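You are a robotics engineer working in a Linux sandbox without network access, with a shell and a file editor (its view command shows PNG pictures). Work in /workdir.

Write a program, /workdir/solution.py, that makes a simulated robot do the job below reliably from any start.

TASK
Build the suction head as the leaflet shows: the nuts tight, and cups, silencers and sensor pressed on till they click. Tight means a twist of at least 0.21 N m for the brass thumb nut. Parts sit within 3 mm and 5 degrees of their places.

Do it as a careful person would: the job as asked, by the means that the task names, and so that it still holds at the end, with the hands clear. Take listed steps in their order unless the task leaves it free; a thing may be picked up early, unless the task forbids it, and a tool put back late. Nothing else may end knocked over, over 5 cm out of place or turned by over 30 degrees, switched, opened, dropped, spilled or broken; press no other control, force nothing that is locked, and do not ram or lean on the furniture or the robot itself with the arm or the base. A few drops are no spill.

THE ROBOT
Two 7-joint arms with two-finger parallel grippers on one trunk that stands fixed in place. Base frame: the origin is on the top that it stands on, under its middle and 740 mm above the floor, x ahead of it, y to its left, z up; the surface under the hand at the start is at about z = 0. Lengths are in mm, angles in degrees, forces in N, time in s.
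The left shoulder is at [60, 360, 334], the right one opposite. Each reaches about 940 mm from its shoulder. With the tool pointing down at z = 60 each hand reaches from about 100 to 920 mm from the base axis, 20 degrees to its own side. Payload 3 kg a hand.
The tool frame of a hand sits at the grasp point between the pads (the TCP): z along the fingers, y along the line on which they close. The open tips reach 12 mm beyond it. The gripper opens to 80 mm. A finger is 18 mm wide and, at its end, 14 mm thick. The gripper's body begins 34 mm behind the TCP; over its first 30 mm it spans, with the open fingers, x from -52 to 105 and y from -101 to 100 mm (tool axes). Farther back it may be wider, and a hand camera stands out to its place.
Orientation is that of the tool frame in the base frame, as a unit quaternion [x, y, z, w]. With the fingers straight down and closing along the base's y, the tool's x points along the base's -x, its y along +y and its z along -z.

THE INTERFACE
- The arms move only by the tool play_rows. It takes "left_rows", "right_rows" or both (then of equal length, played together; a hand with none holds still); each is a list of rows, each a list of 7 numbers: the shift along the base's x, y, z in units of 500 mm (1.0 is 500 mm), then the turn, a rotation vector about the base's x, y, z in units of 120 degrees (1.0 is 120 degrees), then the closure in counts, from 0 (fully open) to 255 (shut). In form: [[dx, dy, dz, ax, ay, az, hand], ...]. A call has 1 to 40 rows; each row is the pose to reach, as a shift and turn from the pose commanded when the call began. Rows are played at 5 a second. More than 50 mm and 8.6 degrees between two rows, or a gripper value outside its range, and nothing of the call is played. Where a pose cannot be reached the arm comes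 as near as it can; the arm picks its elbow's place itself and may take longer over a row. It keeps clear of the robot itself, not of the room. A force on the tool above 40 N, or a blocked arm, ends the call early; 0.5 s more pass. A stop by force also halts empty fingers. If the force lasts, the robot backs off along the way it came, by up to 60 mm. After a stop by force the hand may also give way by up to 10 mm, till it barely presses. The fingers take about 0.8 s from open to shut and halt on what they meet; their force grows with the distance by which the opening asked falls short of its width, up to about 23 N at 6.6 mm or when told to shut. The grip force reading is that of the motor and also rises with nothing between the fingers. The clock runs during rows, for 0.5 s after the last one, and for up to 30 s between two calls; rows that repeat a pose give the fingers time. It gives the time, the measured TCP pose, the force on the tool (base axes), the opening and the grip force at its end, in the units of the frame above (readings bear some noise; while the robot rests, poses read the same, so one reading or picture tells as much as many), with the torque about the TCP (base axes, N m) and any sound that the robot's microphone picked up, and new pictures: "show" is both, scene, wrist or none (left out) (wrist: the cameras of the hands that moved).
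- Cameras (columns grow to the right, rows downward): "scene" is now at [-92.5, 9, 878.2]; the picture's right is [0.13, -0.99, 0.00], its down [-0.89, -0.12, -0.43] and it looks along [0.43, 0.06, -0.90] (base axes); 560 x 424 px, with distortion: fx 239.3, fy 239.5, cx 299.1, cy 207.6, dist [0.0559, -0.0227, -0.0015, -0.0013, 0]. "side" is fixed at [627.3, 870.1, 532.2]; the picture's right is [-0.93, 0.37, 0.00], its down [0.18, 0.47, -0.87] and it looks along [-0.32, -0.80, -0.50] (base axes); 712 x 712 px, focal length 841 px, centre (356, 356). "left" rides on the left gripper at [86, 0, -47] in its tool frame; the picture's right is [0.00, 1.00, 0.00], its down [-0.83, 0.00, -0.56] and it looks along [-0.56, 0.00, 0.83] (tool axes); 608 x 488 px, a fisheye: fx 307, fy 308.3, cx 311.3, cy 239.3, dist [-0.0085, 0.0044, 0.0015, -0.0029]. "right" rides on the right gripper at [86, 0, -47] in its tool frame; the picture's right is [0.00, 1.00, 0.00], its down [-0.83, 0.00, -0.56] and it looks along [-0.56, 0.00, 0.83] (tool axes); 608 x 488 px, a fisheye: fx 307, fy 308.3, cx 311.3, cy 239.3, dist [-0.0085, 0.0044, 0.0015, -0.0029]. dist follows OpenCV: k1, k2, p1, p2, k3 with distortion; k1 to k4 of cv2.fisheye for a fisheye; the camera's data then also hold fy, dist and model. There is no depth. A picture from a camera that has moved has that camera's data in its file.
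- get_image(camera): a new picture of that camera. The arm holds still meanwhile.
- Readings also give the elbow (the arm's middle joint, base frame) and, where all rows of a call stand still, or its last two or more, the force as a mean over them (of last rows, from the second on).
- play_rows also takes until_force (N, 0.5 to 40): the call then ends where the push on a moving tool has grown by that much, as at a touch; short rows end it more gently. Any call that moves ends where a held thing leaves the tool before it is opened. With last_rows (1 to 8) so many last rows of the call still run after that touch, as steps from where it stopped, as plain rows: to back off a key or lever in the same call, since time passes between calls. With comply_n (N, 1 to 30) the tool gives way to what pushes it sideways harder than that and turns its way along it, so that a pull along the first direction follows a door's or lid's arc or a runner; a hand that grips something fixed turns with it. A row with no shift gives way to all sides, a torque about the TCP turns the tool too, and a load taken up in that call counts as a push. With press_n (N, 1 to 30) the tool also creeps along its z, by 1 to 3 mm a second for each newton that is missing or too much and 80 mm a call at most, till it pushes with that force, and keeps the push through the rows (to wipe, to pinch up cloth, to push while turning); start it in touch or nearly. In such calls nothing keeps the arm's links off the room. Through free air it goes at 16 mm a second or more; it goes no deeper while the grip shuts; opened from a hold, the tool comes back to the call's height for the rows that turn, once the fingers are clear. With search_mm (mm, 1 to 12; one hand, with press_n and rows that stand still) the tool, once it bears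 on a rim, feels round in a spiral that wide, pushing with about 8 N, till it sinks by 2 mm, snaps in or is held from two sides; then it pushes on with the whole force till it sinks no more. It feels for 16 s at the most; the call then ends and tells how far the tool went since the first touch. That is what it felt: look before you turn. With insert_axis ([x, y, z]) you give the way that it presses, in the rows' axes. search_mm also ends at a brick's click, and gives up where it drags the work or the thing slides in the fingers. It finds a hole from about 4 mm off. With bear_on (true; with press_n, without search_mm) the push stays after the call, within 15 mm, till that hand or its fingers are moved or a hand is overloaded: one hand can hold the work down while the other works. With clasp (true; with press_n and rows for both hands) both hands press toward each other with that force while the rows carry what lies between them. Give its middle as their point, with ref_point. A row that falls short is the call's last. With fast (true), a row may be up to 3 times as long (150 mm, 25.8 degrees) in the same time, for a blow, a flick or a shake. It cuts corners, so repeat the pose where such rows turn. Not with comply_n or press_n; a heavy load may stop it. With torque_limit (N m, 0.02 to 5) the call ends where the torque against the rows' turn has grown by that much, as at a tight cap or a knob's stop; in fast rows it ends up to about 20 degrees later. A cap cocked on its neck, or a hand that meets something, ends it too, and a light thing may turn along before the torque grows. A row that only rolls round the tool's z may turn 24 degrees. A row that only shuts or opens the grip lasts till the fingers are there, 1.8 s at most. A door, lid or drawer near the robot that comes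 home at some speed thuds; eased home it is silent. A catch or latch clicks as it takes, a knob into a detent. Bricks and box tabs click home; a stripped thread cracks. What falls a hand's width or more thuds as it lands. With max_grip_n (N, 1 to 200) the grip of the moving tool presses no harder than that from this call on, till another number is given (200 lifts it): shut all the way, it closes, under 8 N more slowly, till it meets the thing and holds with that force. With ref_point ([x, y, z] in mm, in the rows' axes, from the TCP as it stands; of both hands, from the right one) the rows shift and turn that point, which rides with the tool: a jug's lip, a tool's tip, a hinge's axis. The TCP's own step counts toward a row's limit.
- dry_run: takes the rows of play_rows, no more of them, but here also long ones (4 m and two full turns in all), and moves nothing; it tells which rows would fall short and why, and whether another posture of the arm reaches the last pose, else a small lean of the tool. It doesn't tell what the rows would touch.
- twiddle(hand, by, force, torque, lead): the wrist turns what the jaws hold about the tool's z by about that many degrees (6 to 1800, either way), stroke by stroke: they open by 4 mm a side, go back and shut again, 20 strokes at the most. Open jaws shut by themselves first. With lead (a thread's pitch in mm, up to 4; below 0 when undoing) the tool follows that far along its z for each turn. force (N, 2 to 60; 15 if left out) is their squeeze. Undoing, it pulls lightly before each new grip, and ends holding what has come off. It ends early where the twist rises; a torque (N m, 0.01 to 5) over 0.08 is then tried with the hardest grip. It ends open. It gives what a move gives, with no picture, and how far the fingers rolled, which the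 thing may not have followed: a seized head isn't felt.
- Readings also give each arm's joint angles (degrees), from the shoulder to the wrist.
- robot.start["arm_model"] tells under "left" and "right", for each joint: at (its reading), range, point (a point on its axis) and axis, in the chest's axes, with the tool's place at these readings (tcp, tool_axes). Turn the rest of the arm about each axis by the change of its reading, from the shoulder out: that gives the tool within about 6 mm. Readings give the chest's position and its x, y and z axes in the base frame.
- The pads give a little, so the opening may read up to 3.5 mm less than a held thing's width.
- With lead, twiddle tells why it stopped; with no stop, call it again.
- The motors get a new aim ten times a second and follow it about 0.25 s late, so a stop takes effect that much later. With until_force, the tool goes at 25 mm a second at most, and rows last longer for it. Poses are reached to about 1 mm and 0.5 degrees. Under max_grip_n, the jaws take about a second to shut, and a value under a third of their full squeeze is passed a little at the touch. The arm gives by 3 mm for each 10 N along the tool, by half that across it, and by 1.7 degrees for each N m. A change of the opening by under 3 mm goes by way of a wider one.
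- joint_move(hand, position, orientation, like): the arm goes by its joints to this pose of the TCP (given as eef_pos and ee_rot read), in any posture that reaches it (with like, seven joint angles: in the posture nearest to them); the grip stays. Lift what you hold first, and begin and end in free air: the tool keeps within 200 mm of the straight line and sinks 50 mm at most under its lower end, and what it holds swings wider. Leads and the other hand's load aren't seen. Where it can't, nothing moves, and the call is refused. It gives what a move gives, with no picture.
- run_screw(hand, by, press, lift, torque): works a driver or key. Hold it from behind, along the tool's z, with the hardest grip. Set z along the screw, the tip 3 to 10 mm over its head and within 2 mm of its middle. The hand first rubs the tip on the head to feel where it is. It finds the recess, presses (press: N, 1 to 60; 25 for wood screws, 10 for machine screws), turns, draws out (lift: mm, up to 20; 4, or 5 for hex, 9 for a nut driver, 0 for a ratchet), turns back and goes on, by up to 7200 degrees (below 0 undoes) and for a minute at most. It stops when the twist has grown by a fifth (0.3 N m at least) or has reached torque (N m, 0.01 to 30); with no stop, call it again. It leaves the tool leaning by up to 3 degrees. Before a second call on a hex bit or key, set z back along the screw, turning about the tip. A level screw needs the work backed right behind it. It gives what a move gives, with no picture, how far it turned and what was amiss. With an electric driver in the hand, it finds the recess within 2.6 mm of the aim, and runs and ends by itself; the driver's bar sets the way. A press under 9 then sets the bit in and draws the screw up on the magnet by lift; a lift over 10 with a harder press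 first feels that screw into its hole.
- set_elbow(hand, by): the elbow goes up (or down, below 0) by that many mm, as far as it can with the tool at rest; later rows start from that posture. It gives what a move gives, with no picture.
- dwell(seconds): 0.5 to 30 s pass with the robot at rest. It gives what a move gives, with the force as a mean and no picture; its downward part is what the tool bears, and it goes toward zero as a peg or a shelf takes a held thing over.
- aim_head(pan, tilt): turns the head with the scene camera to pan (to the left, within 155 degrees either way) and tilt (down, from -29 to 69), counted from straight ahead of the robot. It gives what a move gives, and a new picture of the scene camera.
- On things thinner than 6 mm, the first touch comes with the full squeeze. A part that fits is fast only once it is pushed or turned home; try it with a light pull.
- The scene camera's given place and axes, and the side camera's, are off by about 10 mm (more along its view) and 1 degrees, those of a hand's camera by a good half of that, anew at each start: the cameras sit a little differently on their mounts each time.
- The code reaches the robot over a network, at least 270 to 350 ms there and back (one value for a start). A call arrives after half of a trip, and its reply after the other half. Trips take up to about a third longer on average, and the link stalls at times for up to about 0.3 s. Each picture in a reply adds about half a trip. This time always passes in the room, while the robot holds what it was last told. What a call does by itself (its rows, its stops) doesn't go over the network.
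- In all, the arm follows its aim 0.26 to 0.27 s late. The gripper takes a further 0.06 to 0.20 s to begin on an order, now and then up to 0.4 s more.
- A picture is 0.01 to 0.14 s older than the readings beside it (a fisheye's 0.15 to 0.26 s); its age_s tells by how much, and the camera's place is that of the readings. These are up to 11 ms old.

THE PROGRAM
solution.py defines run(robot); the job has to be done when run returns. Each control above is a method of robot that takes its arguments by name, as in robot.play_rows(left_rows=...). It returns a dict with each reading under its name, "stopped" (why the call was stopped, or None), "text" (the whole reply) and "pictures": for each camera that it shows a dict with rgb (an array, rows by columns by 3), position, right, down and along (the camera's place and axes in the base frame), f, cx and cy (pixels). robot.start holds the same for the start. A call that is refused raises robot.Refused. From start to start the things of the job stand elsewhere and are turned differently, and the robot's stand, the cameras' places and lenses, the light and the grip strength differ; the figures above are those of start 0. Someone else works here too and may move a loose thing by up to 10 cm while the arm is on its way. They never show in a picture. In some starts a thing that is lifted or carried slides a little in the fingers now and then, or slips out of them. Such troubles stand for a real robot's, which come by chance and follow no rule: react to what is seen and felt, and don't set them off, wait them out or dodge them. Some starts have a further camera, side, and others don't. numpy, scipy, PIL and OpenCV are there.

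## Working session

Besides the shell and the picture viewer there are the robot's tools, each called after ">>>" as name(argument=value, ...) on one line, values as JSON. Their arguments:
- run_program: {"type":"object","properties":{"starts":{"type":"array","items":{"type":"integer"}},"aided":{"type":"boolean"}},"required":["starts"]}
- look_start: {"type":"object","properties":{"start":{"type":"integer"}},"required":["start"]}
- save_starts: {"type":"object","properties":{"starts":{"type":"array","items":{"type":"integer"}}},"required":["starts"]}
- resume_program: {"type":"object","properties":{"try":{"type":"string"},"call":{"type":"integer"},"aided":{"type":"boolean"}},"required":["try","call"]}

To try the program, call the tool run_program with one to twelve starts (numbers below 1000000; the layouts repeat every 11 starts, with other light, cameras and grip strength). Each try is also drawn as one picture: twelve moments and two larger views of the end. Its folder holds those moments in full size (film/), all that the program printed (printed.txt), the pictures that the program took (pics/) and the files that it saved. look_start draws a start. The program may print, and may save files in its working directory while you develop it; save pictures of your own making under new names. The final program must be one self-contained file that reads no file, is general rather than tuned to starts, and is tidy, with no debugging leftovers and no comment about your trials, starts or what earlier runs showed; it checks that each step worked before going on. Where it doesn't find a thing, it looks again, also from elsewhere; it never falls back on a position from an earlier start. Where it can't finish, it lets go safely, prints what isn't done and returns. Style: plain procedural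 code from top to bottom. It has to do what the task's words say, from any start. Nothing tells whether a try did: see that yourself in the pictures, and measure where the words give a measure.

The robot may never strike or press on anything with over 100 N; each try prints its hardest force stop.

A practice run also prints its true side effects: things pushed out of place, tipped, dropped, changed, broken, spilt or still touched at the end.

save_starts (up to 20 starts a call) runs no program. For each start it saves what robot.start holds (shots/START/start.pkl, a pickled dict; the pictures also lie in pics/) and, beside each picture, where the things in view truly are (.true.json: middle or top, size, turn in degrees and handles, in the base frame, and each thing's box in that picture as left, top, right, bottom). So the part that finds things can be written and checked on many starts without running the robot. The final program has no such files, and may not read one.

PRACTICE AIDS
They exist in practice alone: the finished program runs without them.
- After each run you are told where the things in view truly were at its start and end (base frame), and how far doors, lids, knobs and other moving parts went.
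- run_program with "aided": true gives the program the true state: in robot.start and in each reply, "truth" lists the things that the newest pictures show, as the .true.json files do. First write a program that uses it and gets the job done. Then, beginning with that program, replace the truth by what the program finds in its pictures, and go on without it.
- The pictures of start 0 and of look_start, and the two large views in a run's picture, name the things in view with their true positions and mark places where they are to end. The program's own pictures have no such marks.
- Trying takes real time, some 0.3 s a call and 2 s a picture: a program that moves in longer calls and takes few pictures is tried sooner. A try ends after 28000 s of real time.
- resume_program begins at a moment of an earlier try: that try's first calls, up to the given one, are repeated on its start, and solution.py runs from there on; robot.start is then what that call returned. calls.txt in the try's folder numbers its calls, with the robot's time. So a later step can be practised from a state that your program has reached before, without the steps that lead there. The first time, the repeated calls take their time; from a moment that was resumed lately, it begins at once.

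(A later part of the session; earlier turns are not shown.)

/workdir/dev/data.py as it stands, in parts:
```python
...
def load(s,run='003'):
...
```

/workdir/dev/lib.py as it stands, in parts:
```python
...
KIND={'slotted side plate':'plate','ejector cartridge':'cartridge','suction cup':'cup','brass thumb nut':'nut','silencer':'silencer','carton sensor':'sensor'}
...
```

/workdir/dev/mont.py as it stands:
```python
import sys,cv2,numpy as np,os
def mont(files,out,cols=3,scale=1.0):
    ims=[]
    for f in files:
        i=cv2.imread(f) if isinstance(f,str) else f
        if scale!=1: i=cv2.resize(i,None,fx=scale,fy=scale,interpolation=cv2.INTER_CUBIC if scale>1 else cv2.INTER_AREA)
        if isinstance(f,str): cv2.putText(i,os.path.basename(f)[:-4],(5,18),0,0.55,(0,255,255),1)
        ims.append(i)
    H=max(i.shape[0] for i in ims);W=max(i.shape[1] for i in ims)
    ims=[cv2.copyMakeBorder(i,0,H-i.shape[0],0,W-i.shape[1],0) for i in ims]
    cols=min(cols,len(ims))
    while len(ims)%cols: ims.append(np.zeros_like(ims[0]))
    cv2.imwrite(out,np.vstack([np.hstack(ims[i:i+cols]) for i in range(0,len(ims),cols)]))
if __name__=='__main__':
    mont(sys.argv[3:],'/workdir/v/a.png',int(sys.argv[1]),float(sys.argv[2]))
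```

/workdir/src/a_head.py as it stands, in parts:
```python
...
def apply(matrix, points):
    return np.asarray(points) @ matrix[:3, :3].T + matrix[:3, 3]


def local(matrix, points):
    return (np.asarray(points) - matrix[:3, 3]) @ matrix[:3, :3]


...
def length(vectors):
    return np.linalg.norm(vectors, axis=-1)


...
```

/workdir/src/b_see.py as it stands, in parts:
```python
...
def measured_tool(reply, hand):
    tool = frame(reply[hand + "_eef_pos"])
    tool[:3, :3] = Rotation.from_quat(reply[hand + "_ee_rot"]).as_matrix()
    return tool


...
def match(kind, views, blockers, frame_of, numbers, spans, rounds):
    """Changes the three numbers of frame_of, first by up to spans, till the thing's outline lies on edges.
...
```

```bash
cd /workdir; cat > dev/lg.sh <<'EOF'
#!/bin/bash
# lg.sh run_start from to : compact log between call numbers
awk -v a=$2 -v b=$3 '{ if (match($0,/^ *#[0-9]+/)) { n=substr($0,RSTART,RLENGTH); gsub(/[ #]/,"",n); n=n+0 } if (n>=a && n<=b) print }' /workdir/runs/$1/log.txt | grep -v -E "PARTS|> choose_plan|> take|is_seen_in|< bring True|> resists" | sed -E "s/ \((left|right) hand\)//; s/the force on the tool changed by[a-z ;]*/FORCE /; s/it sank and bears again[a-z ,;]*/SANK /; s/the torque grew by[a-z ,;]*/TORQUE /; s/'until_force'/uf/; s/'torque_limit'/tl/; s/'press_n'/p/; s/'search_mm'/s/; s/^ +//; s/, / /g; s/ +/ /g" | cut -c1-${4:-170}
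EOF
chmod +x dev/lg.sh; grep -n -E "tighten False|start_thread False|press_in False|resists_pull False" runs/014_start{3,9,11,7,8}/log.txt | while IFS=: read f l rest; do echo $f $(head -$l $f | grep -oE "^ *#[0-9]+" | tail -1) $rest; done; dev/lg.sh 014_start9 120 175
```

```text
runs/014_start3/log.txt #209 < resists_pull False
runs/014_start3/log.txt #283 < tighten False
runs/014_start3/log.txt #323 < resists_pull False
runs/014_start3/log.txt #397 < tighten False
runs/014_start9/log.txt #125 < start_thread False
runs/014_start9/log.txt #185 < tighten False
runs/014_start9/log.txt #201 < resists_pull False
runs/014_start9/log.txt #206 < resists_pull False
runs/014_start9/log.txt #207 < start_thread False
runs/014_start9/log.txt #295 < resists_pull False
runs/014_start9/log.txt #360 < tighten False
runs/014_start9/log.txt #427 < tighten False
runs/014_start11/log.txt #212 < resists_pull False
runs/014_start11/log.txt #217 < resists_pull False
runs/014_start11/log.txt #218 < start_thread False
runs/014_start7/log.txt #86 < press_in False
runs/014_start8/log.txt #64 < press_in False
#120 t316 r 10 [479.9 -579.7 70.2] -0.1 0.1 op 41.7 F [-0.7 0.0 1.3] PIC
#121 t319 r 11 {uf: 6} [481.0 -580.1 19.7] -0.0 0.0 op 41.7 F [0.2 1.2 0.6] 
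#122 t321 r 2 [481.0 -580.1 19.9] -0.1 0.0 op 26.9 F [0.5 0.3 0.9] 
< take True nut@[480.4 -580.0 8.0] s0.59
#123 t329 r 34 [333.0 -216.8 112.5] 129.9 -0.0 op 26.9 F [0.0 0.6 -0.2] PIC
> start_thread right [332.9 -216.2 62.0] [332.9 -216.2 82.0 130.0 0.0]
#124 t332 r 9 {uf: 4} [332.3 -215.3 89.1] 129.8 -0.1 op 26.4 F [2.5 0.9 -5.1] row 9: FORCE 
#125 t339 r 10 {p: 8 s: 3} [332.5 -216.0 85.6] 130.2 0.1 op 25.7 F [0.3 -0.2 0.5] row 10: the force on the tool passed its limit [-0.6 -0.3 -2.7] 
< start_thread False 
> put_aside right nut 
#126 t340 r 4 [332.3 -216.5 116.4] 130.2 0.1 op 25.7 F [-0.2 -0.2 0.3] 
#127 t345 r 17 [539.4 -399.5 49.7] 90.0 0.2 op 25.7 F [0.0 -0.7 -0.5] 
> set_down right nut [540.0 -400.2 20.0 90.0 0.1]
#128 t348 r 12 {uf: 2.5} [541.2 -400.4 16.1] 90.0 0.2 op 25.7 F [0.1 -0.4 -0.6] 
#129 t350 r 2 [540.9 -400.3 15.9] 90.0 0.2 op 35.5 F [0.2 0.2 -0.6] 
#130 t352 r 6 [540.8 -400.9 59.9] 90.0 0.2 op 35.5 F [0.0 0.2 -0.6] PIC
> look_again nut@[541.0 -400.4 8.0] s0.56
#131 t354 r 8 [540.2 -424.0 177.6] 90.0 8.8 op 79.6 F [-0.1 -0.1 -0.3] PIC
#132 t358 r 14 [565.5 -400.5 176.5] -179.9 9.8 op 79.6 F [-0.4 0.0 -0.2] PIC
#133 t364 r 24 [519.5 -400.0 176.7] 6.6 9.0 op 79.6 F [-0.4 1.0 0.2] 
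#134 t366 r 3 [516.8 -400.7 176.8] 0.1 9.4 op 79.6 F [-0.3 0.3 0.0] PIC
< look_again None 
< set_down None 
< put_aside None 
> bring nut@[541.0 -400.4 8.0] s0.61 nut@[332.9 -216.2 70.0]
< choose_plan plan(right seat grip [541.0 -400.4 20.0 0.0 0.0] end [332.9 -216.2 82.0 130.0 0.0]) 
#136 t369 r 8 [540.7 -400.3 70.7] 0.1 0.3 op 42.5 F [0.2 0.0 0.5] PIC
#137 t372 r 11 {uf: 6} [540.9 -401.0 19.4] 0.0 -0.2 op 42.5 F [-0.5 0.3 0.2] 
#138 t374 r 2 [540.9 -400.9 19.6] 0.0 -0.2 op 25.5 F [0.4 0.0 -1.0] 
< take True nut@[541.1 -400.4 8.0] s0.60
#139 t382 r 34 [333.2 -215.3 112.3] 129.6 -0.1 op 25.5 F [0.2 0.3 -0.5] PIC
> start_thread right [332.9 -216.2 62.0] [332.9 -216.2 82.0 130.0 0.0]
#140 t384 r 9 {uf: 4} [333.1 -216.1 93.0] 130.1 -0.1 op 25.2 F [-0.3 0.5 -1.1] row 9: FORCE 
#141 t390 r 10 {p: 8 s: 3} [333.1 -216.2 92.6] 129.9 -0.2 op 25.2 F [0.4 1.6 0.6] row 10: SANK [-0.1 0.0 -0.6] 
#142 t393 r 12 {tl: 0.2} [332.9 -216.1 92.3] 50.1 -0.2 op 25.2 F [-1.6 -0.7 5.5] 
#143 t395 r 6 {uf: 3} [332.9 -216.1 92.3] 50.1 0.1 op 25.2 F [0.7 -0.3 -3.7] row 3: FORCE 
< resists_pull True 
< start_thread True 
> tighten right [332.9 -216.2 62.0] 90.00
#144 t396 r 2 [332.9 -216.1 92.3] 50.1 0.1 op 35.5 F [-0.3 -0.5 0.0] 
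#145 t400 r 14 [332.6 -215.9 88.5] 129.8 -0.3 op 35.5 F [-0.7 0.5 0.2] 
#146 t411 r 35 {tl: 0.15} [332.8 -216.3 87.4] 49.8 -0.2 op 25.5 F [-1.8 1.5 0.1] 
#147 t412 r 2 [333.8 -216.6 88.3] 49.8 -0.2 op 35.5 F [-0.3 -0.7 -0.4] 
#148 t415 r 12 [332.3 -216.0 87.8] 130.7 0.3 op 35.5 F [0.6 0.2 1.1] 
#149 t426 r 35 {tl: 0.15} [332.6 -216.3 88.1] 49.3 0.1 op 26.7 F [-0.9 0.9 0.2] 
#150 t428 r 2 [332.6 -216.3 88.1] 49.4 0.1 op 34.9 F [0.7 0.2 0.0] 
#151 t431 r 12 [333.6 -216.4 87.7] 130.3 -0.1 op 34.9 F [0.1 0.0 -0.6] 
#152 t441 r 35 {tl: 0.15} [332.4 -216.6 88.3] 49.6 -0.2 op 25.5 F [-1.3 0.6 1.6] 
#153 t443 r 2 [332.4 -216.6 88.2] 49.8 -0.3 op 35.0 F [-0.2 -0.1 -0.9] 
#154 t446 r 12 [333.1 -215.9 87.6] 130.3 0.2 op 35.0 F [-0.2 -0.3 1.0] 
#155 t457 r 35 {tl: 0.15} [333.3 -215.7 88.1] 49.6 -0.2 op 26.8 F [3.2 3.3 0.2] 
#156 t458 r 2 [333.3 -215.7 88.1] 49.4 -0.2 op 34.7 F [0.5 -0.2 -0.2] 
#157 t462 r 12 [332.7 -216.9 88.0] 130.4 0.2 op 34.7 F [0.6 0.0 0.2] 
#158 t473 r 35 {tl: 0.15} [332.9 -215.8 88.8] 49.7 -0.1 op 27.1 F [1.8 -2.1 -0.3] 
#159 t474 r 2 [332.9 -215.8 88.7] 49.9 -0.1 op 34.8 F [0.5 0.6 -0.7] 
#160 t478 r 12 [332.1 -216.2 88.7] 130.1 0.2 op 34.8 F [0.1 0.0 0.9] 
#161 t489 r 35 {tl: 0.15} [332.7 -216.4 88.0] 49.8 -0.2 op 26.9 F [-3.8 2.0 0.6] 
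#162 t491 r 2 [332.7 -216.4 87.9] 49.8 -0.2 op 34.9 F [0.0 -0.5 0.1] 
#163 t494 r 12 [334.0 -216.2 88.6] 130.4 0.3 op 34.9 F [-0.5 -0.1 0.1] 
#164 t505 r 35 {tl: 0.15} [333.0 -216.2 88.0] 49.5 -0.3 op 26.7 F [3.0 -1.1 0.7] 
#165 t506 r 2 [332.1 -215.8 87.8] 50.1 -0.3 op 34.6 F [-0.7 0.2 0.3] 
#166 t509 r 12 [333.4 -216.5 87.8] 129.9 0.0 op 34.6 F [0.1 -0.4 -0.2] 
#167 t520 r 35 {tl: 0.15} [332.6 -216.8 88.2] 50.1 0.3 op 26.6 F [-0.1 0.6 0.6] 
#168 t522 r 2 [332.6 -216.8 88.2] 50.1 0.3 op 34.6 F [0.1 0.0 0.5] 
#169 t525 r 12 [332.9 -215.7 87.9] 129.9 -0.2 op 34.6 F [-0.1 -0.4 0.0] 
#170 t535 r 35 {tl: 0.15} [333.0 -216.4 88.3] 49.8 -0.1 op 26.5 F [0.0 1.3 -0.3] 
#171 t537 r 2 [332.9 -216.3 88.2] 50.1 0.0 op 35.4 F [-0.6 -0.7 -0.4] 
#172 t540 r 12 [333.3 -216.3 88.0] 130.1 -0.1 op 35.4 F [0.3 -0.3 -1.1] 
#173 t552 r 35 {tl: 0.15} [333.1 -216.1 88.1] 49.9 -0.0 op 26.6 F [3.4 0.0 0.0] 
#174 t553 r 2 [333.1 -216.0 88.1] 49.9 -0.0 op 35.3 F [-0.3 0.1 0.5] 
#175 t557 r 12 [332.6 -216.2 87.8] 129.9 0.0 op 35.3 F [0.6 0.2 0.4] 
```

```bash
cd /workdir; dev/lg.sh 014_start9 176 188 | grep -E "tl|<|>"; echo; dev/lg.sh 014_start9 365 428 | grep -E "tl|<|>|uf|p:"; echo; dev/lg.sh 014_start3 318 398 | grep -E "tl|<|>|uf|p:"; echo; dev/lg.sh 014_start11 206 218;  for s in 3 11 4 9 7 8; do grep -E "torque_limit': 0.(15|3|27)" runs/014_start$s/log.txt | awk '{printf "%s%s ", $6, ($0~/grew/)?"!":""}' | sed 's/0.15}/./g'; echo; done
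```

```text
#176 t567 r 35 {tl: 0.15} [333.1 -216.2 88.6] 49.9 0.0 op 26.7 F [-1.2 -0.4 0.1] 
#179 t582 r 35 {tl: 0.15} [332.6 -216.5 88.3] 49.9 -0.0 op 26.7 F [0.2 0.4 -0.5] 
#182 t598 r 35 {tl: 0.15} [332.9 -216.3 88.1] 50.3 -0.1 op 26.6 F [-0.3 0.6 1.5] 
#185 t613 r 35 {tl: 0.15} [332.9 -216.0 88.7] 49.9 0.2 op 26.0 F [-3.1 1.9 0.7] 
< tighten False 
> look_again nut@[332.9 -216.2 70.0]

< look_again None 
> bring nut@[222.4 95.5 8.0] s0.65 nut@[332.9 15.8 70.0]
< choose_plan plan(right seat grip [222.4 95.5 20.0 105.0 0.0] end [332.9 15.8 82.0 130.0 0.0]) 
#370 t1370 r 10 {uf: 6} [222.8 95.5 19.9] 105.1 -0.1 op 42.4 F [0.5 0.2 -0.3] 
< take True nut@[221.9 95.5 8.0] s0.62
> start_thread right [332.9 15.8 62.0] [332.9 15.8 82.0 130.0 0.0]
#373 t1379 r 9 {uf: 4} [333.2 15.5 90.0] 130.1 0.4 op 25.7 F [-0.9 0.2 0.7] row 9: FORCE 
#374 t1384 r 10 {p: 8 s: 3} [333.2 15.4 89.8] 129.8 0.2 op 25.7 F [0.3 1.3 0.7] row 10: SANK [0.0 -0.1 -0.2] 
#375 t1388 r 12 {tl: 0.2} [332.7 15.5 89.1] 50.2 0.3 op 25.7 F [-0.8 -0.7 0.2] 
#376 t1389 r 6 {uf: 3} [332.7 15.5 89.1] 49.7 0.3 op 25.7 F [0.6 -0.3 -0.5] row 3: FORCE 
< resists_pull True 
< start_thread True 
> tighten right [332.9 15.8 62.0] 90.00
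#379 t1405 r 35 {tl: 0.15} [332.8 16.0 87.9] 49.7 -0.2 op 26.7 F [-0.7 1.2 1.3] 
#382 t1421 r 35 {tl: 0.15} [333.1 16.4 86.9] 50.0 -0.5 op 26.7 F [2.5 1.7 0.3] 
#385 t1437 r 35 {tl: 0.15} [333.1 16.2 87.4] 50.2 -0.0 op 26.6 F [-0.4 0.6 -0.2] 
#388 t1452 r 35 {tl: 0.15} [332.8 15.9 87.7] 50.1 0.2 op 26.9 F [-0.4 0.1 0.4] 
#391 t1468 r 35 {tl: 0.15} [333.0 16.2 87.6] 50.4 -0.3 op 26.2 F [0.7 3.9 -0.1] 
#394 t1484 r 35 {tl: 0.15} [332.7 15.5 87.8] 49.5 0.2 op 26.6 F [-1.8 0.5 -0.7] 
#397 t1499 r 35 {tl: 0.15} [333.0 16.1 87.7] 49.7 -0.3 op 26.8 F [-2.3 -0.7 0.1] 
#400 t1515 r 35 {tl: 0.15} [332.8 15.9 88.0] 49.9 -0.3 op 26.5 F [1.5 0.2 0.0] 
#403 t1530 r 35 {tl: 0.15} [332.7 15.7 87.7] 49.7 -0.2 op 26.6 F [-3.8 1.9 -0.3] 
#406 t1537 r 35 {tl: 0.15} [333.1 15.7 88.0] 101.0 0.1 op 25.7 F [0.2 2.4 0.4] row 4: TORQUE 
#409 t1543 r 10 {tl: 0.32} [332.7 15.7 83.9] 63.8 0.1 op 25.5 F [-0.9 1.3 0.0] 
#412 t1550 r 10 {tl: 0.3} [333.0 16.4 84.2] 63.8 0.0 op 25.7 F [-1.4 0.4 3.5] 
#415 t1557 r 10 {tl: 0.27} [332.8 15.6 84.2] 63.8 -0.1 op 25.6 F [-1.4 0.0 3.5] 
#418 t1572 r 35 {tl: 0.15} [332.9 15.7 87.4] 49.9 0.0 op 27.0 F [-0.2 -0.3 0.5] 
#421 t1587 r 35 {tl: 0.15} [332.9 16.0 88.0] 50.1 -0.3 op 26.4 F [-0.3 1.0 0.3] 
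#424 t1602 r 35 {tl: 0.15} [333.0 16.1 88.6] 49.5 0.0 op 26.4 F [-0.3 -0.7 -0.2] 
#427 t1618 r 35 {tl: 0.15} [333.1 16.0 88.8] 49.7 -0.4 op 26.2 F [-3.4 2.4 0.4] 
< tighten False 

< take True nut@[161.1 -159.7 8.0] s0.62
> start_thread left [397.1 -115.9 62.0] [397.1 -115.9 82.0 -49.9 0.0]
#320 t1210 l 8 {uf: 4} [397.0 -116.1 91.0] -49.8 -0.0 op 27.1 F [1.0 -0.2 -0.5] row 8: FORCE 
#321 t1228 l 10 {p: 8 s: 3} [398.1 -117.6 89.5] -53.8 0.7 op 25.7 F [-1.8 3.7 10.5] [1.0 -1.4 -1.4] 
#322 t1231 l 12 {tl: 0.2} [395.6 -117.5 89.1] -133.9 0.7 op 25.7 F [-2.7 3.2 11.1] 
#323 t1233 l 6 {uf: 3} [395.6 -117.5 89.1] -133.9 0.7 op 25.7 F [0.4 -0.6 0.8] 
< resists_pull False 
#325 t1238 l 3 {uf: 4} [396.5 -115.4 94.5] -49.8 0.3 op 25.2 F [-0.8 0.6 -0.9] row 3: FORCE 
#326 t1244 l 10 {p: 8 s: 5} [396.9 -115.6 93.8] -50.6 0.2 op 25.2 F [-0.9 -0.7 -0.9] row 10: SANK [0.2 -0.1 -0.7] 
#327 t1248 l 12 {tl: 0.2} [397.4 -115.6 93.5] -130.4 -0.3 op 25.2 F [1.2 0.1 0.1] 
#328 t1249 l 6 {uf: 3} [397.4 -115.6 93.5] -130.3 -0.3 op 25.2 F [0.6 -0.3 -0.6] row 3: FORCE 
< resists_pull True 
< start_thread True 
> tighten left [397.1 -115.9 62.0] -89.92
#331 t1265 l 35 {tl: 0.15} [396.9 -116.1 88.0] -130.2 -0.0 op 25.5 F [0.0 0.5 0.1] 
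#334 t1280 l 35 {tl: 0.15} [396.9 -116.1 88.9] -55.5 0.1 op 25.4 F [0.8 -0.6 -1.4] row 33: TORQUE 
#337 t1288 l 10 {tl: 0.32} [397.1 -116.2 83.4] -115.8 0.4 op 27.3 F [0.1 -0.5 0.2] 
#340 t1295 l 10 {tl: 0.3} [397.6 -115.0 83.4] -115.8 0.1 op 25.4 F [0.5 -0.7 0.2] 
#343 t1302 l 10 {tl: 0.27} [397.0 -116.1 83.8] -116.1 -0.0 op 26.4 F [3.4 -1.6 1.1] 
#346 t1317 l 35 {tl: 0.15} [396.5 -116.6 88.3] -130.3 -0.3 op 27.2 F [-0.4 -0.4 1.5] 
#349 t1333 l 35 {tl: 0.15} [397.3 -115.6 87.9] -129.9 0.2 op 25.5 F [4.2 2.8 0.2] 
#352 t1349 l 35 {tl: 0.15} [397.3 -115.7 87.1] -130.5 0.5 op 27.0 F [-2.7 -2.1 0.2] 
#355 t1364 l 35 {tl: 0.15} [396.9 -116.3 87.8] -130.3 -0.2 op 26.9 F [0.1 0.8 0.0] 
#358 t1380 l 35 {tl: 0.15} [397.6 -115.7 88.0] -130.5 0.4 op 27.1 F [1.4 3.0 0.4] 
#361 t1397 l 35 {tl: 0.15} [396.2 -116.9 88.7] -129.9 -0.2 op 27.0 F [1.2 -1.5 1.0] 
#364 t1412 l 35 {tl: 0.15} [397.3 -115.1 88.2] -130.7 0.4 op 27.3 F [-1.4 2.9 1.5] 
#367 t1427 l 35 {tl: 0.15} [397.3 -115.5 89.0] -130.2 -0.1 op 27.0 F [0.7 0.2 0.8] 
#370 t1434 l 35 {tl: 0.15} [396.8 -115.3 87.8] -63.0 0.1 op 25.7 F [-1.5 0.3 0.8] row 4: TORQUE 
#373 t1440 l 10 {tl: 0.32} [396.7 -116.1 84.4] -115.7 -0.1 op 26.5 F [-0.8 -0.7 3.5] 
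#376 t1448 l 10 {tl: 0.3} [397.4 -115.6 83.5] -116.0 0.4 op 27.5 F [3.9 -1.1 -0.4] 
#379 t1455 l 10 {tl: 0.27} [397.0 -115.8 83.7] -115.7 -0.0 op 27.0 F [4.7 0.4 0.5] 
#382 t1470 l 35 {tl: 0.15} [396.0 -117.2 88.6] -130.4 -0.3 op 26.8 F [1.8 -2.6 -0.6] 
#385 t1486 l 35 {tl: 0.15} [397.8 -115.2 88.3] -130.2 0.0 op 27.0 F [-0.5 2.1 0.3] 
#388 t1496 l 35 {tl: 0.15} [397.1 -115.7 87.5] -115.8 0.2 op 35.0 F [0.0 0.5 0.2] row 16: TORQUE 
#391 t1503 l 10 {tl: 0.32} [396.9 -116.3 83.9] -115.3 0.3 op 26.5 F [-2.4 0.2 -0.2] 
#394 t1510 l 10 {tl: 0.3} [397.0 -115.7 83.4] -116.0 0.3 op 26.7 F [4.5 -1.2 0.3] 
#397 t1517 l 10 {tl: 0.27} [397.1 -115.9 83.0] -115.6 0.1 op 26.8 F [-4.2 0.4 1.0] 
< tighten False 

#206 t580 r 11 {uf: 6} [197.9 -15.9 18.7] 30.0 -0.1 op 33.8 F [-0.3 0.2 0.6] 
#207 t582 r 2 [197.8 -15.9 18.8] 30.0 -0.1 op 25.8 F [-0.4 0.0 0.1] 
< take True nut@[197.6 -16.7 8.0] s0.62
#208 t588 r 26 [331.7 116.4 112.7] 129.7 0.3 op 25.8 F [-0.1 -0.5 -1.0] PIC
> start_thread right [333.1 115.7 62.0] [333.1 115.7 82.0 129.9 0.0]
#209 t590 r 9 {uf: 4} [333.6 115.3 96.5] 130.1 -0.2 op 25.5 F [0.6 0.0 -0.3] row 8: FORCE 
#210 t608 r 10 {p: 8 s: 3} [330.3 114.7 96.3] 130.2 -0.2 op 25.5 F [3.0 -4.5 7.3] [-3.4 -0.6 -0.1] 
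#211 t611 r 12 {tl: 0.2} [332.3 119.5 96.2] 49.8 -0.4 op 25.5 F [2.3 1.9 8.1] 
#212 t613 r 6 {uf: 3} [330.6 118.7 96.5] 50.2 -0.0 op 25.5 F [0.5 -0.1 -0.2] 
< resists_pull False 
#213 t616 r 11 [333.9 116.2 100.5] 129.7 -0.0 op 25.5 F [-0.1 0.7 -0.1] 
#214 t618 r 5 {uf: 4} [333.6 115.8 96.4] 130.1 -0.2 op 25.5 F [-0.6 -0.2 0.4] row 3: FORCE 
#215 t636 r 10 {p: 8 s: 5} [338.4 112.3 96.3] 129.9 -0.2 op 25.5 F [1.3 4.1 7.7] [4.7 -3.6 0.0] 
#216 t640 r 12 {tl: 0.2} [332.1 109.6 96.3] 50.1 -0.6 op 25.5 F [4.1 1.5 9.4] 
#217 t642 r 6 {uf: 3} [330.6 108.4 96.3] 50.1 -0.3 op 25.5 F [-0.1 -0.7 0.0] row 5: FORCE 
< resists_pull False 
#218 t646 r 11 [332.5 116.4 100.4] 129.8 0.2 op 25.5 F [-0.2 -0.5 -1.0] 
< start_thread False 
> put_aside right nut 
. . . . . . . . . . .! 0.32} 0.3} 0.27}! . . . . . . . .! 0.32} 0.3} 0.27}! . . . .! 0.32} 0.3} 0.27} . . . . .! 0.32} 0.3} 0.27} . . . .! 0.32} 0.3} 0.27} . . .! 0.32} 0.3} 0.27} . . . . . . . . .! 0.32} 0.3} 0.27} . . .! 0.32} 0.3} 0.27} 
.! 0.32} 0.3} 0.27} . . . . . . .! 0.32} 0.3} 0.27}! . . . . . . . .! 0.32} 0.3}! . . . . . . . .! 0.32} 0.3} 0.27} .! 0.32} 0.3} 0.27} .! 0.32} 0.3}! 
. . . . . . . . .! 0.32} 0.3}! . . . .! 0.32} 0.3} 0.27} . . .! 0.32} 0.3}! . . . . . . .! 0.32}! . . . . . . .! 0.32} 0.3}! 
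. . . . . . . . . . . . . . . . . . . . . . . .! 0.32} 0.3} 0.27} . . . .! 0.32} 0.3}! . .! 0.32} 0.3} 0.27} . . . . . . . .! 0.32} 0.3} 0.27} . . . . . . . . . . . . . .! 0.32} 0.3} 0.27} . . . . 
. . . . . . .! 0.32} 0.3} 0.27} .! 0.32}! . . . . . . . .! 0.32}! 
. . . . . . . .! 0.32} 0.3}! . . . . . . . .! 0.32} 0.3} 0.27} . . .! 0.32}! . . . . . . . .! 0.32} 0.3} 0.27} .! 0.32} 0.3} 0.27} . .! 0.32} 0.3} 0.27}! . . . . . . . .! 0.32}! 
```

```bash
cd /workdir; dev/lg.sh 014_start7 14 34; dev/lg.sh 014_start7 80 90; echo; dev/lg.sh 014_start8 58 68; for s in 3 11 4 9 7 8; do python - <<EOF
import pickle,numpy as np
C=pickle.load(open('/workdir/runs/014_start$s/calls.pkl','rb'))
for h in('left','right'):
    f=[r[h+'_finger_force'] for n,_,kw,r in C if h+'_rows' in kw and h+'_finger_force' in r and r[h+'_finger_force']>5]
    m=[r[h+'_moment'][2] for n,_,kw,r in C if h+'_rows' in kw and kw.get('torque_limit',0)>0.25 and not r['stopped']]
    print($s,h,np.median(f),m)
EOF
done
```

```text
#15 t76 r 20 [370.2 160.9 122.7] 179.1 0.1 op 12.4 F [0.0 0.1 0.2] PIC
< take False plate@[369.3 136.0 31.0] s0.38
> bring cartridge@[533.9 -370.7 21.0] s0.63 cartridge@[452.8 -30.5 63.0]
< choose_plan plan(right seat grip [533.9 -370.7 37.0 105.0 0.0] end [452.8 -30.5 79.0 135.0 0.0]) 
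#17 t87 r 18 [534.2 -370.6 86.5] 105.1 -0.3 op 31.4 F [0.1 -0.5 -1.5] PIC
#18 t90 r 10 {uf: 6} [533.5 -370.3 37.2] 105.0 0.0 op 31.4 F [0.1 -0.7 -0.6] 
#19 t92 r 2 [533.5 -370.4 37.2] 105.0 0.0 op 14.7 F [-0.4 -0.6 -0.2] 
< take True cartridge@[534.3 -370.6 21.0] s0.60
#20 t97 r 20 [453.5 -30.9 109.3] 135.1 0.1 op 14.8 F [-0.4 0.4 0.8] PIC
> press_in right cartridge [452.8 -30.5 79.0 135.0 0.0]
#21 t100 r 9 {uf: 5} [453.5 -30.3 79.2] 135.1 0.1 op 14.8 F [-0.5 0.2 0.8] row 9: FORCE 
< press_in True 
#22 t101 r 2 [453.4 -30.2 79.2] 135.1 0.1 op 24.5 F [0.9 0.1 -0.1] 
#23 t103 r 6 [453.0 -30.8 123.5] 135.1 0.1 op 24.5 F [-0.6 0.4 -0.5] PIC
SEAT cartridge ([0.6 -0.2 0.6] 0.55)
> bring plate@[369.3 136.0 31.0] s0.38 None
< choose_plan plan(right table grip [369.9 166.0 72.5 178.8 0.0] end [555.0 -380.5 72.5 90.0 0.0]) 
#25 t107 r 8 [369.7 166.3 122.6] 178.5 -0.1 op 11.6 F [-0.2 0.8 0.2] PIC
#26 t110 r 11 {uf: 6} [369.4 166.9 74.5] 179.5 0.2 op 11.6 F [-0.4 1.0 -0.3] row 11: FORCE 
#27 t112 r 2 [369.6 166.0 74.2] 179.5 0.2 op 0.0 F [0.3 -0.5 0.3] 
#28 t113 r 2 [369.6 166.0 74.1] 179.5 0.2 op 12.0 F [-0.8 0.9 0.6] 
#29 t115 r 4 [369.3 165.6 122.8] 179.0 -0.1 op 12.0 F [0.3 -0.5 -0.2] 
> look_again plate@[369.3 135.5 31.0] s0.48
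#30 t116 r 4 [394.1 135.4 175.7] 179.8 9.4 op 79.8 F [-0.8 0.5 -0.5] PIC
#31 t120 r 14 [369.9 111.7 178.6] 90.2 9.2 op 79.8 F [0.3 0.1 -0.2] PIC
#32 t124 r 15 [344.9 135.1 176.2] -0.1 9.2 op 79.8 F [-0.6 0.2 -1.0] PIC
< look_again None 
< take False plate@[369.3 135.5 31.0] s0.48
> bring cartridge@[260.9 -119.0 21.0] s0.65 cartridge@[452.8 29.5 63.0]
< choose_plan plan(right seat grip [260.9 -119.0 37.0 15.0 0.0] end [452.8 29.5 79.0 15.0 0.0]) cpu 1.2 
#34 t130 r 11 [261.1 -118.9 87.0] 14.9 0.1 op 30.9 F [-0.9 -0.1 0.1] PIC
#80 t254 l 24 [140.6 -171.6 104.8] -72.3 0.1 op 20.0 F [-0.3 0.4 0.6] PIC
#81 t257 l 11 {uf: 6} [141.5 -172.6 53.0] -72.3 0.1 op 20.0 F [0.3 -0.3 0.5] 
#82 t258 l 2 [141.5 -172.5 53.1] -71.8 0.1 op 3.8 F [0.4 0.4 -0.5] 
< take True plate@[127.5 -227.5 31.0] s0.59
#83 t264 l 24 [317.8 156.5 143.5] -0.1 -0.9 op 3.8 F [2.9 -0.4 0.8] PIC
> press_in left plate [316.9 157.6 112.0 -0.0 0.0]
#84 t266 l 9 {uf: 5} [316.9 157.3 142.3] -0.2 -0.5 op 3.8 F [0.6 0.3 -0.7] row 2: FORCE 
#85 t272 l 10 {p: 14 s: 4} [314.7 158.2 121.0] 0.3 -8.1 op 3.8 F [-1.6 0.6 2.7] row 10: SANK [-3.2 1.4 -19.4] 
#86 t290 l 10 {p: 14 s: 7} [311.8 161.5 119.9] -1.1 -8.6 op 3.8 F [0.8 0.4 5.9] [-3.1 3.4 -0.8] 
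< press_in False 
> put_aside left plate 
#87 t291 l 4 [310.2 161.7 147.3] -1.0 -8.4 op 3.8 F [0.2 0.2 -1.1] 
#88 t295 l 13 [506.2 446.3 84.4] 29.9 -8.1 op 3.8 F [-0.4 0.5 -2.0] 
> set_down left plate [506.6 446.0 54.6 30.0 -8.4]
#89 t298 l 12 {uf: 2.5} [507.6 445.6 53.1] 29.9 -8.5 op 3.8 F [0.0 -0.3 0.9] row 12: FORCE 
#90 t300 l 2 [507.6 445.6 53.0] 29.8 -8.5 op 12.6 F [0.5 -0.4 -0.6] 

#58 t207 r 7 [484.8 -303.0 100.7] 88.4 0.2 op 20.0 F [0.3 0.5 0.6] PIC
#59 t210 r 10 {uf: 6} [487.5 -302.9 56.6] 88.4 0.1 op 20.0 F [0.0 0.5 0.1] 
#60 t211 r 2 [487.6 -303.1 56.8] 88.1 -0.2 op 3.7 F [0.3 0.1 -0.7] 
< take True plate@[516.9 -304.7 31.0] s0.47
#61 t217 r 26 [363.9 -258.1 141.7] 179.8 0.1 op 3.7 F [-0.5 -1.1 -1.4] PIC
> press_in right plate [364.7 -258.1 112.0 -180.0 0.0]
#62 t220 r 9 {uf: 5} [365.1 -257.8 114.6] -179.7 -0.0 op 3.8 F [-0.3 0.0 0.5] row 9: FORCE 
#63 t237 r 10 {p: 14 s: 4} [362.9 -258.2 114.9] 179.9 -1.0 op 3.8 F [3.9 -1.8 2.8] [-2.2 -0.3 0.2] 
#64 t244 r 10 {p: 14 s: 7} [364.7 -258.0 114.7] 179.2 -1.2 op 3.7 F [-0.1 -0.9 0.2] row 10: SANK [1.7 0.2 0.0] 
< press_in False 
> put_aside right plate 
#65 t246 r 3 [365.1 -258.5 145.0] 179.2 -1.3 op 3.7 F [0.3 -0.7 -0.6] 
#66 t250 r 16 [526.1 -399.4 85.4] 90.0 -1.2 op 3.8 F [0.3 0.1 -0.5] 
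> set_down right plate [525.0 -400.9 55.2 90.0 -1.3]
#67 t253 r 12 {uf: 2.5} [524.2 -401.6 57.3] 90.0 -1.2 op 3.8 F [0.1 0.0 -1.0] row 12: FORCE 
#68 t255 r 2 [524.2 -401.6 57.3] 90.0 -1.2 op 13.1 F [0.2 0.2 0.1] 
3 left 20.0 [0.07, 0.06, -0.06, 0.07, 0.02, -0.02, 0.05, 0.21, 0.15, 0.23, 0.24, 0.26, 0.2]
3 right 20.0 [0.04, 0.08, 0.09, 0.1, 0.09, 0.07, 0.1, 0.06, 0.12]
11 left 31.0 [-0.02, 0.07, 0.0, 0.41, 0.29, 0.42, 0.46, 0.4, 0.41, 0.47, 0.43, 0.43]
11 right 31.0 [0.11]
4 left 37.0 [0.21]
4 right 37.0 [0.2, 0.05, 0.0, -0.01, -0.08]
9 left 20.05 [0.16, 0.13, 0.05, 0.12, 0.18, 0.09]
9 right 20.0 [0.26, 0.23, 0.19, 0.12, -0.07, -0.06, -0.08]
7 left 44.1 [0.45, 0.48, 0.43]
7 right 43.9 []
8 left 33.0 [-0.11, -0.14, -0.14, -0.11]
8 right 33.0 [0.34, 0.44, 0.42, 0.47, 0.45, 0.35, 0.48, 0.56]
```

```bash
cd /workdir/dev; grep -ohE "\] .*(crack|thud|pop|click|clink)[a-z]*" ../runs/014_*/log.txt | awk '{print $NF}' | sort | uniq -c; cat > t16.py <<'EOF'
from lib import *
for run in sys.argv[1:]:
  for d in sorted(glob.glob(f'/workdir/runs/{run}_start*')):
    C=pickle.load(open(d+'/calls.pkl','rb'));out=[]
    last={};gr={}
    for n,name,kw,r in C[1:]:
        if name!='play_rows' or ('left_rows' in kw and 'right_rows' in kw): continue
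        h='left' if 'left_rows' in kw else 'right';rows=np.array(kw[h+'_rows']);T=measured_tool(r,h)
        tr=[t for t in r.get('truth',[]) if t['name'] in KIND] if r['pictures'] else []
        near=min(tr,key=lambda t:length(np.array(t['centre'])-apply(T,(0,0,10 if rows[-1,6]==255 else 55)))) if tr else None
        if rows[-1,6]<255:
            gr.pop(h,None)
            if near: last[h]=near
        elif h not in gr and h in last: gr[h]=(local(T,last[h]['centre']),last[h],T)
        elif near and h in gr:
            dlt=local(T,near['centre'])-gr[h][0]
            out.append((n,KIND[near['name']][:3],dlt.round(0).astype(int).tolist(),near['tilt']) if length(dlt)>1.8 or near['tilt']>1 else '.')
    print(d[-9:],*out)
EOF
python t16.py 014
```

```text
4_start11 (18, 'car', [0, -2, 0], 0) . . . (70, 'pla', [0, -2, 0], 0) . (96, 'nut', [0, 3, 0], 1) . . . .
14_start3 . . . . . . . . . . . . .
14_start4 (19, 'nut', [0, 2, 0], 1) . . . . . . (96, 'pla', [0, -2, 0], 0) . . . . .
14_start7 . . . . . . (83, 'pla', [5, 1, 10], 12) . . . . .
14_start8 . . . . (53, 'sil', [1, -2, 1], 0) . . . . . . .
14_start9 . . . . . . . . . . . . . . .
```

```bash
cd /workdir/dev; python - <<'EOF'
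from lib import *
C=pickle.load(open('/workdir/runs/014_start9/calls.pkl','rb'))
for n,name,kw,r in C:
    if 119<=n<=140 and r['pictures']:
        T=measured_tool(r,'right');print(n,T[:3,3],[(t['centre'],t['yaw'],t['tilt']) for t in r['truth'] if 'nut' in t['name'] and length(np.array(t['centre'])-T[:3,3])<200])
mont([f'/workdir/runs/014_start9/pics/{n}_right.png' for n in (123,139)],'/workdir/v/a.png',2)
EOF
./lg.sh 014_start9 192 210; ./lg.sh 014_start9 288 300;  ./lg.sh 014_start11 24 32; ./lg.sh 014_start11 56 66;  ./lg.sh 014_start11 92 118
```

```text
120 [ 479.9 -579.7   70.2] [([480.0, -581.0, 8.0], -78.0, 0)]
123 [ 333.  -216.8  112.5] [([334.0, -217.0, 101.0], 53.0, 0)]
130 [ 540.8 -400.9   59.9] [([541.0, -401.0, 8.0], 22.0, 0)]
131 [ 540.2 -424.   177.6] [([541.0, -401.0, 8.0], 22.0, 0)]
132 [ 565.5 -400.5  176.5] [([541.0, -401.0, 8.0], 22.0, 0)]
134 [ 516.8 -400.7  176.8] [([541.0, -401.0, 8.0], 22.0, 0)]
136 [ 540.7 -400.3   70.7] [([541.0, -401.0, 8.0], 22.0, 0)]
139 [ 333.2 -215.3  112.3] [([333.0, -215.0, 101.0], 152.0, 0)]
#192 t635 r 11 [399.5 -591.5 309.2] -19.9 25.1 op 79.5 F [0.4 -0.5 0.5] 
< choose_plan plan(left seat grip [203.0 -91.5 20.0 315.0 0.0] end [332.9 -216.2 82.0 -50.0 0.0]) 
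#194 t642 l 25 [203.6 -91.1 70.3] -45.0 0.0 op 42.9 F [-0.3 -0.6 0.4] PIC
#195 t645 l 11 {uf: 6} [202.6 -90.9 19.5] -44.9 0.0 op 42.9 F [0.9 -0.7 -0.1] 
#196 t647 l 2 [202.4 -90.8 19.4] -44.9 0.0 op 27.3 F [-0.5 0.3 0.3] 
< take True nut@[202.9 -91.0 8.0] s0.58
#197 t651 l 17 [332.6 -216.7 111.2] -50.2 0.0 op 27.3 F [0.1 0.5 -0.7] PIC
> start_thread left [332.9 -216.2 62.0] [332.9 -216.2 82.0 -50.0 0.0]
#198 t654 l 8 {uf: 4} [332.8 -216.7 97.3] -50.1 -0.1 op 27.3 F [-0.8 0.1 -0.1] row 7: FORCE 
#199 t671 l 10 {p: 8 s: 3} [331.3 -215.2 94.2] -48.7 -0.2 op 27.0 F [-3.3 -2.5 7.1] [-1.6 1.4 -3.1] 
#200 t675 l 12 {tl: 0.2} [333.9 -214.0 94.2] -129.6 -0.2 op 26.9 F [-1.5 0.0 10.2] 
#201 t677 l 6 {uf: 3} [334.8 -213.1 94.2] -129.6 -0.1 op 26.9 F [-0.7 0.4 1.5] 
< resists_pull False 
#202 t680 l 11 [333.1 -215.9 99.7] -50.3 0.0 op 26.9 F [0.3 -0.1 0.5] 
#203 t682 l 4 {uf: 4} [333.4 -216.9 94.3] -49.8 -0.1 op 26.9 F [0.5 0.0 1.0] row 4: FORCE 
#204 t699 l 10 {p: 8 s: 5} [330.4 -221.6 94.1] -49.8 -0.2 op 26.9 F [3.6 1.3 7.7] [-3.1 -4.9 0.0] 
#205 t702 l 12 {tl: 0.2} [324.0 -216.3 94.2] -129.8 -0.2 op 26.9 F [-1.3 -3.4 6.7] 
#206 t704 l 6 {uf: 3} [325.0 -215.2 94.2] -129.8 -0.0 op 26.9 F [-0.5 -0.8 0.7] 
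< resists_pull False 
#207 t708 l 11 [333.1 -215.2 100.4] -50.4 0.1 op 26.9 F [0.0 -0.5 -1.0] 
< start_thread False 
> put_aside left nut 
#208 t709 l 4 [333.1 -216.1 129.6] -49.7 -0.1 op 26.9 F [0.1 -0.3 0.1] 
#209 t712 l 10 [159.9 -159.6 50.7] -90.2 0.1 op 26.9 F [-0.4 -0.3 -0.4] 
> set_down left nut [160.0 -160.2 20.0 270.0 -0.1]
#210 t716 l 12 {uf: 2.5} [160.2 -159.8 16.4] -90.2 0.1 op 26.9 F [-0.2 0.2 -0.4] row 12: FORCE 
#288 t1020 l 27 [161.2 -159.0 70.0] -104.9 -0.0 op 41.8 F [-0.1 0.0 0.7] PIC
#289 t1023 l 11 {uf: 6} [159.8 -159.7 20.4] -105.0 0.0 op 41.8 F [0.2 -0.6 0.1] 
#290 t1024 l 2 [159.7 -159.8 20.6] -105.0 0.0 op 27.3 F [-0.4 0.7 0.0] 
< take True nut@[160.7 -159.4 8.0] s0.59
#291 t1030 l 20 [333.0 -216.4 110.8] -50.2 -0.1 op 27.3 F [0.2 -0.7 -0.8] PIC
> start_thread left [332.9 -216.2 62.0] [332.9 -216.2 82.0 -50.0 0.0]
#292 t1032 l 8 {uf: 4} [333.3 -216.5 98.4] -50.3 0.3 op 27.3 F [0.8 0.9 1.6] row 7: FORCE 
#293 t1049 l 10 {p: 8 s: 3} [331.0 -217.2 95.7] -49.8 -0.3 op 27.2 F [3.5 -0.8 7.5] [-2.2 -0.6 -2.8] 
#294 t1053 l 12 {tl: 0.2} [329.8 -215.6 94.3] -130.3 -0.0 op 25.7 F [-0.4 -1.7 7.0] 
#295 t1055 l 6 {uf: 3} [330.4 -213.9 94.8] -130.2 0.1 op 25.7 F [0.9 -0.1 0.2] 
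< resists_pull False 
#296 t1058 l 11 [332.4 -215.8 100.8] -50.3 -0.0 op 25.7 F [-0.1 0.3 0.1] 
#297 t1060 l 5 {uf: 4} [332.8 -216.7 94.1] -49.8 0.0 op 25.7 F [1.2 0.5 -0.6] row 5: FORCE 
#298 t1077 l 10 {p: 8 s: 5} [338.2 -216.3 94.1] -49.7 0.0 op 25.7 F [-1.0 2.0 8.1] [5.5 0.3 0.0] 
#299 t1080 l 12 {tl: 0.2} [333.9 -223.6 94.2] -129.6 -0.2 op 25.7 F [1.1 -2.3 7.0] 
#300 t1082 l 6 {uf: 3} [333.0 -222.6 94.3] -129.6 0.0 op 25.7 F [1.3 0.0 2.1] row 5: FORCE 
< resists_pull True 
< start_thread True 
> tighten left [332.9 -216.2 62.0] -90.00
#24 t103 r 11 {uf: 6} [491.6 -114.8 44.8] 0.1 0.0 op 31.8 F [-0.1 0.1 0.3] 
#25 t105 r 2 [491.7 -114.9 45.0] 0.1 0.0 op 14.3 F [-0.1 0.4 0.1] 
< take True cartridge@[491.8 -115.7 21.0] s0.64
#26 t109 r 18 [453.4 28.4 115.2] 29.8 -0.2 op 14.3 F [-0.7 -0.5 -0.8] PIC
> press_in right cartridge [453.0 29.6 86.0 30.0 0.0]
#27 t112 r 9 {uf: 5} [452.3 30.7 86.7] 30.3 0.1 op 14.3 F [0.4 -0.3 -0.8] row 9: FORCE 
< press_in True 
#28 t114 r 2 [452.6 30.0 86.7] 30.3 0.1 op 24.4 F [-1.3 0.5 0.2] 
#29 t116 r 5 [453.1 31.6 132.5] 30.3 0.1 op 24.4 F [0.5 -0.3 0.5] PIC
SEAT cartridge ([-0.4 -0.2 0.8] 0.52)
> bring silencer@[507.6 -222.9 16.5] s0.65 silencer@[452.9 -30.4 81.0]
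< choose_plan plan(right seat grip [507.6 -222.9 24.0 15.0 0.0] end [452.9 -30.4 88.5 45.0 0.0]) 
#31 t120 r 11 [509.1 -222.7 76.7] 14.9 -0.0 op 41.4 F [0.6 0.0 -1.7] PIC
#32 t123 r 11 {uf: 6} [506.9 -223.1 21.0] 14.9 -0.1 op 41.4 F [-0.8 -0.1 -0.3] 
#56 t199 l 23 [395.9 589.5 310.2] 20.0 25.0 op 34.2 F [0.2 0.0 0.3] 
< choose_plan plan(right seat grip [282.9 183.0 54.0 175.0 0.0] end [339.1 157.7 112.0 179.9 0.0]) 
#58 t205 r 23 [304.7 33.3 143.5] 148.0 4.8 op 20.1 F [0.0 -0.9 0.2] 
#59 t207 r 6 [281.9 185.9 106.6] 174.7 -0.1 op 20.1 F [0.3 -0.4 -0.2] PIC
#60 t210 r 11 {uf: 6} [283.9 182.2 50.6] 175.0 0.0 op 20.1 F [0.8 -0.3 -1.1] 
#61 t212 r 4 [280.4 182.4 103.6] 175.0 0.0 op 20.1 F [-0.1 0.4 0.1] 
> look_again plate@[306.0 151.3 31.0] s0.41
#62 t214 r 5 [330.5 153.0 175.6] -179.7 9.1 op 79.7 F [-0.2 -1.0 0.7] PIC
#63 t218 r 14 [308.8 174.4 178.8] -89.9 9.7 op 79.7 F [0.9 -0.4 -0.3] PIC
#64 t223 r 24 [304.6 129.1 177.3] 96.6 8.9 op 79.7 F [0.5 0.5 -0.2] 
#65 t225 r 3 [306.5 127.2 176.8] 89.9 9.7 op 79.7 F [0.6 0.4 0.4] PIC
< look_again None 
< take False plate@[306.0 151.3 31.0] s0.41
> bring plate@[380.0 -166.7 31.0] s0.42 plate@[364.9 -128.3 89.0]
< choose_plan plan(right seat grip [372.9 -205.7 54.0 30.7 0.0] end [338.8 -158.3 112.0 -0.1 0.0]) 
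#93 t294 l 29 [76.3 -188.1 68.3] -104.9 -9.9 op 42.4 F [0.0 0.7 0.1] PIC
#94 t297 l 10 {uf: 6} [77.3 -197.8 19.3] -105.0 -10.2 op 42.4 F [-0.2 0.4 0.1] 
#95 t298 l 2 [77.5 -197.5 19.5] -105.0 -10.2 op 26.4 F [1.0 0.1 0.9] 
< take True nut@[75.6 -199.1 8.0] s0.60
#96 t302 l 16 [157.8 -137.6 50.3] -90.1 -10.0 op 26.4 F [0.0 0.2 -0.6] PIC
> set_down left nut [160.0 -138.7 19.9 270.0 -10.0]
#97 t306 l 12 {uf: 2.5} [161.5 -140.0 19.5] -90.1 -9.8 op 26.3 F [0.4 0.4 1.1] row 12: FORCE 
#98 t307 l 2 [161.5 -140.1 19.4] -90.1 -9.8 op 35.0 F [0.4 -0.3 0.9] 
#99 t309 l 6 [163.2 -132.5 62.0] -90.1 -10.0 op 35.0 F [-1.5 -0.3 -0.4] PIC
> look_again nut@[161.7 -142.2 8.0] s0.44
#100 t312 l 8 [160.1 -117.1 177.3] -89.9 9.3 op 80.3 F [-0.4 0.9 -0.4] PIC
#101 t316 l 15 [186.1 -143.8 177.2] -179.8 9.6 op 80.3 F [0.4 0.5 0.3] PIC
#102 t320 l 15 [161.2 -165.4 177.6] 90.0 9.2 op 80.3 F [0.3 -0.7 0.4] PIC
< look_again None 
< set_down None 
> bring nut@[288.6 514.8 8.0] s0.66 nut@[333.1 115.7 70.0]
< choose_plan plan(left seat grip [288.6 514.8 20.0 285.0 0.0] end [333.1 115.7 82.0 -50.1 0.0]) 
#104 t327 l 24 [342.8 465.9 158.3] -96.6 0.8 op 41.6 F [-0.3 -0.4 0.2] 
#105 t329 l 10 [307.5 503.6 157.9] -82.3 0.3 op 41.6 F [0.2 0.1 0.3] PIC
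< take False nut@[288.6 514.8 8.0] s0.66
> bring nut@[288.6 514.8 8.0] s0.66 nut@[333.1 115.7 70.0]
#106 left hand would fall short: row 1 2 3 4 5 6 7 8 9 10 11 12 13 14 (row 1: the arm would meet the robot's body; short by 13.0 mm and 8.0 degrees; another posture of th
#107 left hand would fall short: row 1 2 3 4 5 6 7 8 9 10 11 12 13 14 15 16 (row 1: the arm would meet the robot's body; short by 8.0 mm and 7.0 degrees; another posture 
#108 left hand would fall short: row 1 2 3 4 5 6 7 8 9 10 11 12 13 14 15 16 17 18 (row 1: the arm would meet the robot's body; short by 6.0 mm and 7.0 degrees; another po
#109 left hand would fall short: row 1 2 3 4 5 6 7 8 9 10 11 12 13 14 15 16 17 18 19 20 (row 1: the arm would meet the robot's body; short by 5.0 mm and 7.0 degrees; anot
#110 left hand would fall short: row 1 2 3 4 5 6 7 8 (row 1: the arm would meet the robot's body; short by 5.0 mm and 6.0 degrees; another posture of the arm reaches the 
#111 left hand would fall short: row 1 2 3 4 5 6 (row 1: the arm would meet the robot's body; short by 4.0 mm and 5.0 degrees; another posture of the arm reaches the last
#112 left hand would fall short: row 1 2 3 4 5 6 7 8 9 10 11 12 13 14 15 (row 1: the arm would meet the robot's body; short by 7.0 mm and 6.0 degrees; another posture of 
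#113 left hand would fall short: row 1 2 3 4 5 6 7 8 9 10 11 (row 1: the arm would meet the robot's body; short by 16.0 mm and 6.0 degrees; another posture of the arm rea
#114 left hand would fall short: row 2 (row 2: the arm would meet the robot's body; short by 3.0 mm and 5.0 degrees; another posture of the arm reaches the last pose)
#115 left hand would fall short: row 1 2 3 4 5 6 7 8 9 10 11 12 (row 1: the arm would meet the robot's body; short by 13.0 mm and 8.0 degrees; another posture of the arm 
#116 left hand would fall short: row 1 2 3 4 5 6 7 8 9 10 11 12 13 14 (row 1: the arm would meet the robot's body; short by 8.0 mm and 7.0 degrees; another posture of the
#117 left hand would fall short: row 1 2 3 4 (row 1: the arm would meet the robot's body; short by 6.0 mm and 7.0 degrees; another posture of the arm reaches the last pos
#118 left hand would fall short: row 1 2 3 4 5 6 (row 1: the arm would meet the robot's body; short by 9.0 mm and 7.0 degrees; another posture of the arm reaches the last
< choose_plan plan(left table grip [288.6 517.9 19.5 270.0 -20.0] end [538.5 482.4 19.5 300.0 -20.0]) cpu 1.1 [ WARN:0@0.216] global loadsave.cpp:275 findDecoder imread_('/workdir/runs/014_start9/pics/123_right.png'): can't open/read file: check file path/integrity
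[ WARN:0@0.216] global loadsave.cpp:275 findDecoder imread_('/workdir/runs/014_start9/pics/139_right.png'): can't open/read file: check file path/integrity
Traceback (most recent call last):
  File "<stdin>", line 6, in <module>
  File "/workdir/dev/mont.py", line 9, in mont
    H=max(i.shape[0] for i in ims);W=max(i.shape[1] for i in ims)
  File "/workdir/dev/mont.py", line 9, in <genexpr>
    H=max(i.shape[0] for i in ims);W=max(i.shape[1] for i in ims)
          ^^^^^^^
AttributeError: 'NoneType' object has no attribute 'shape'
```

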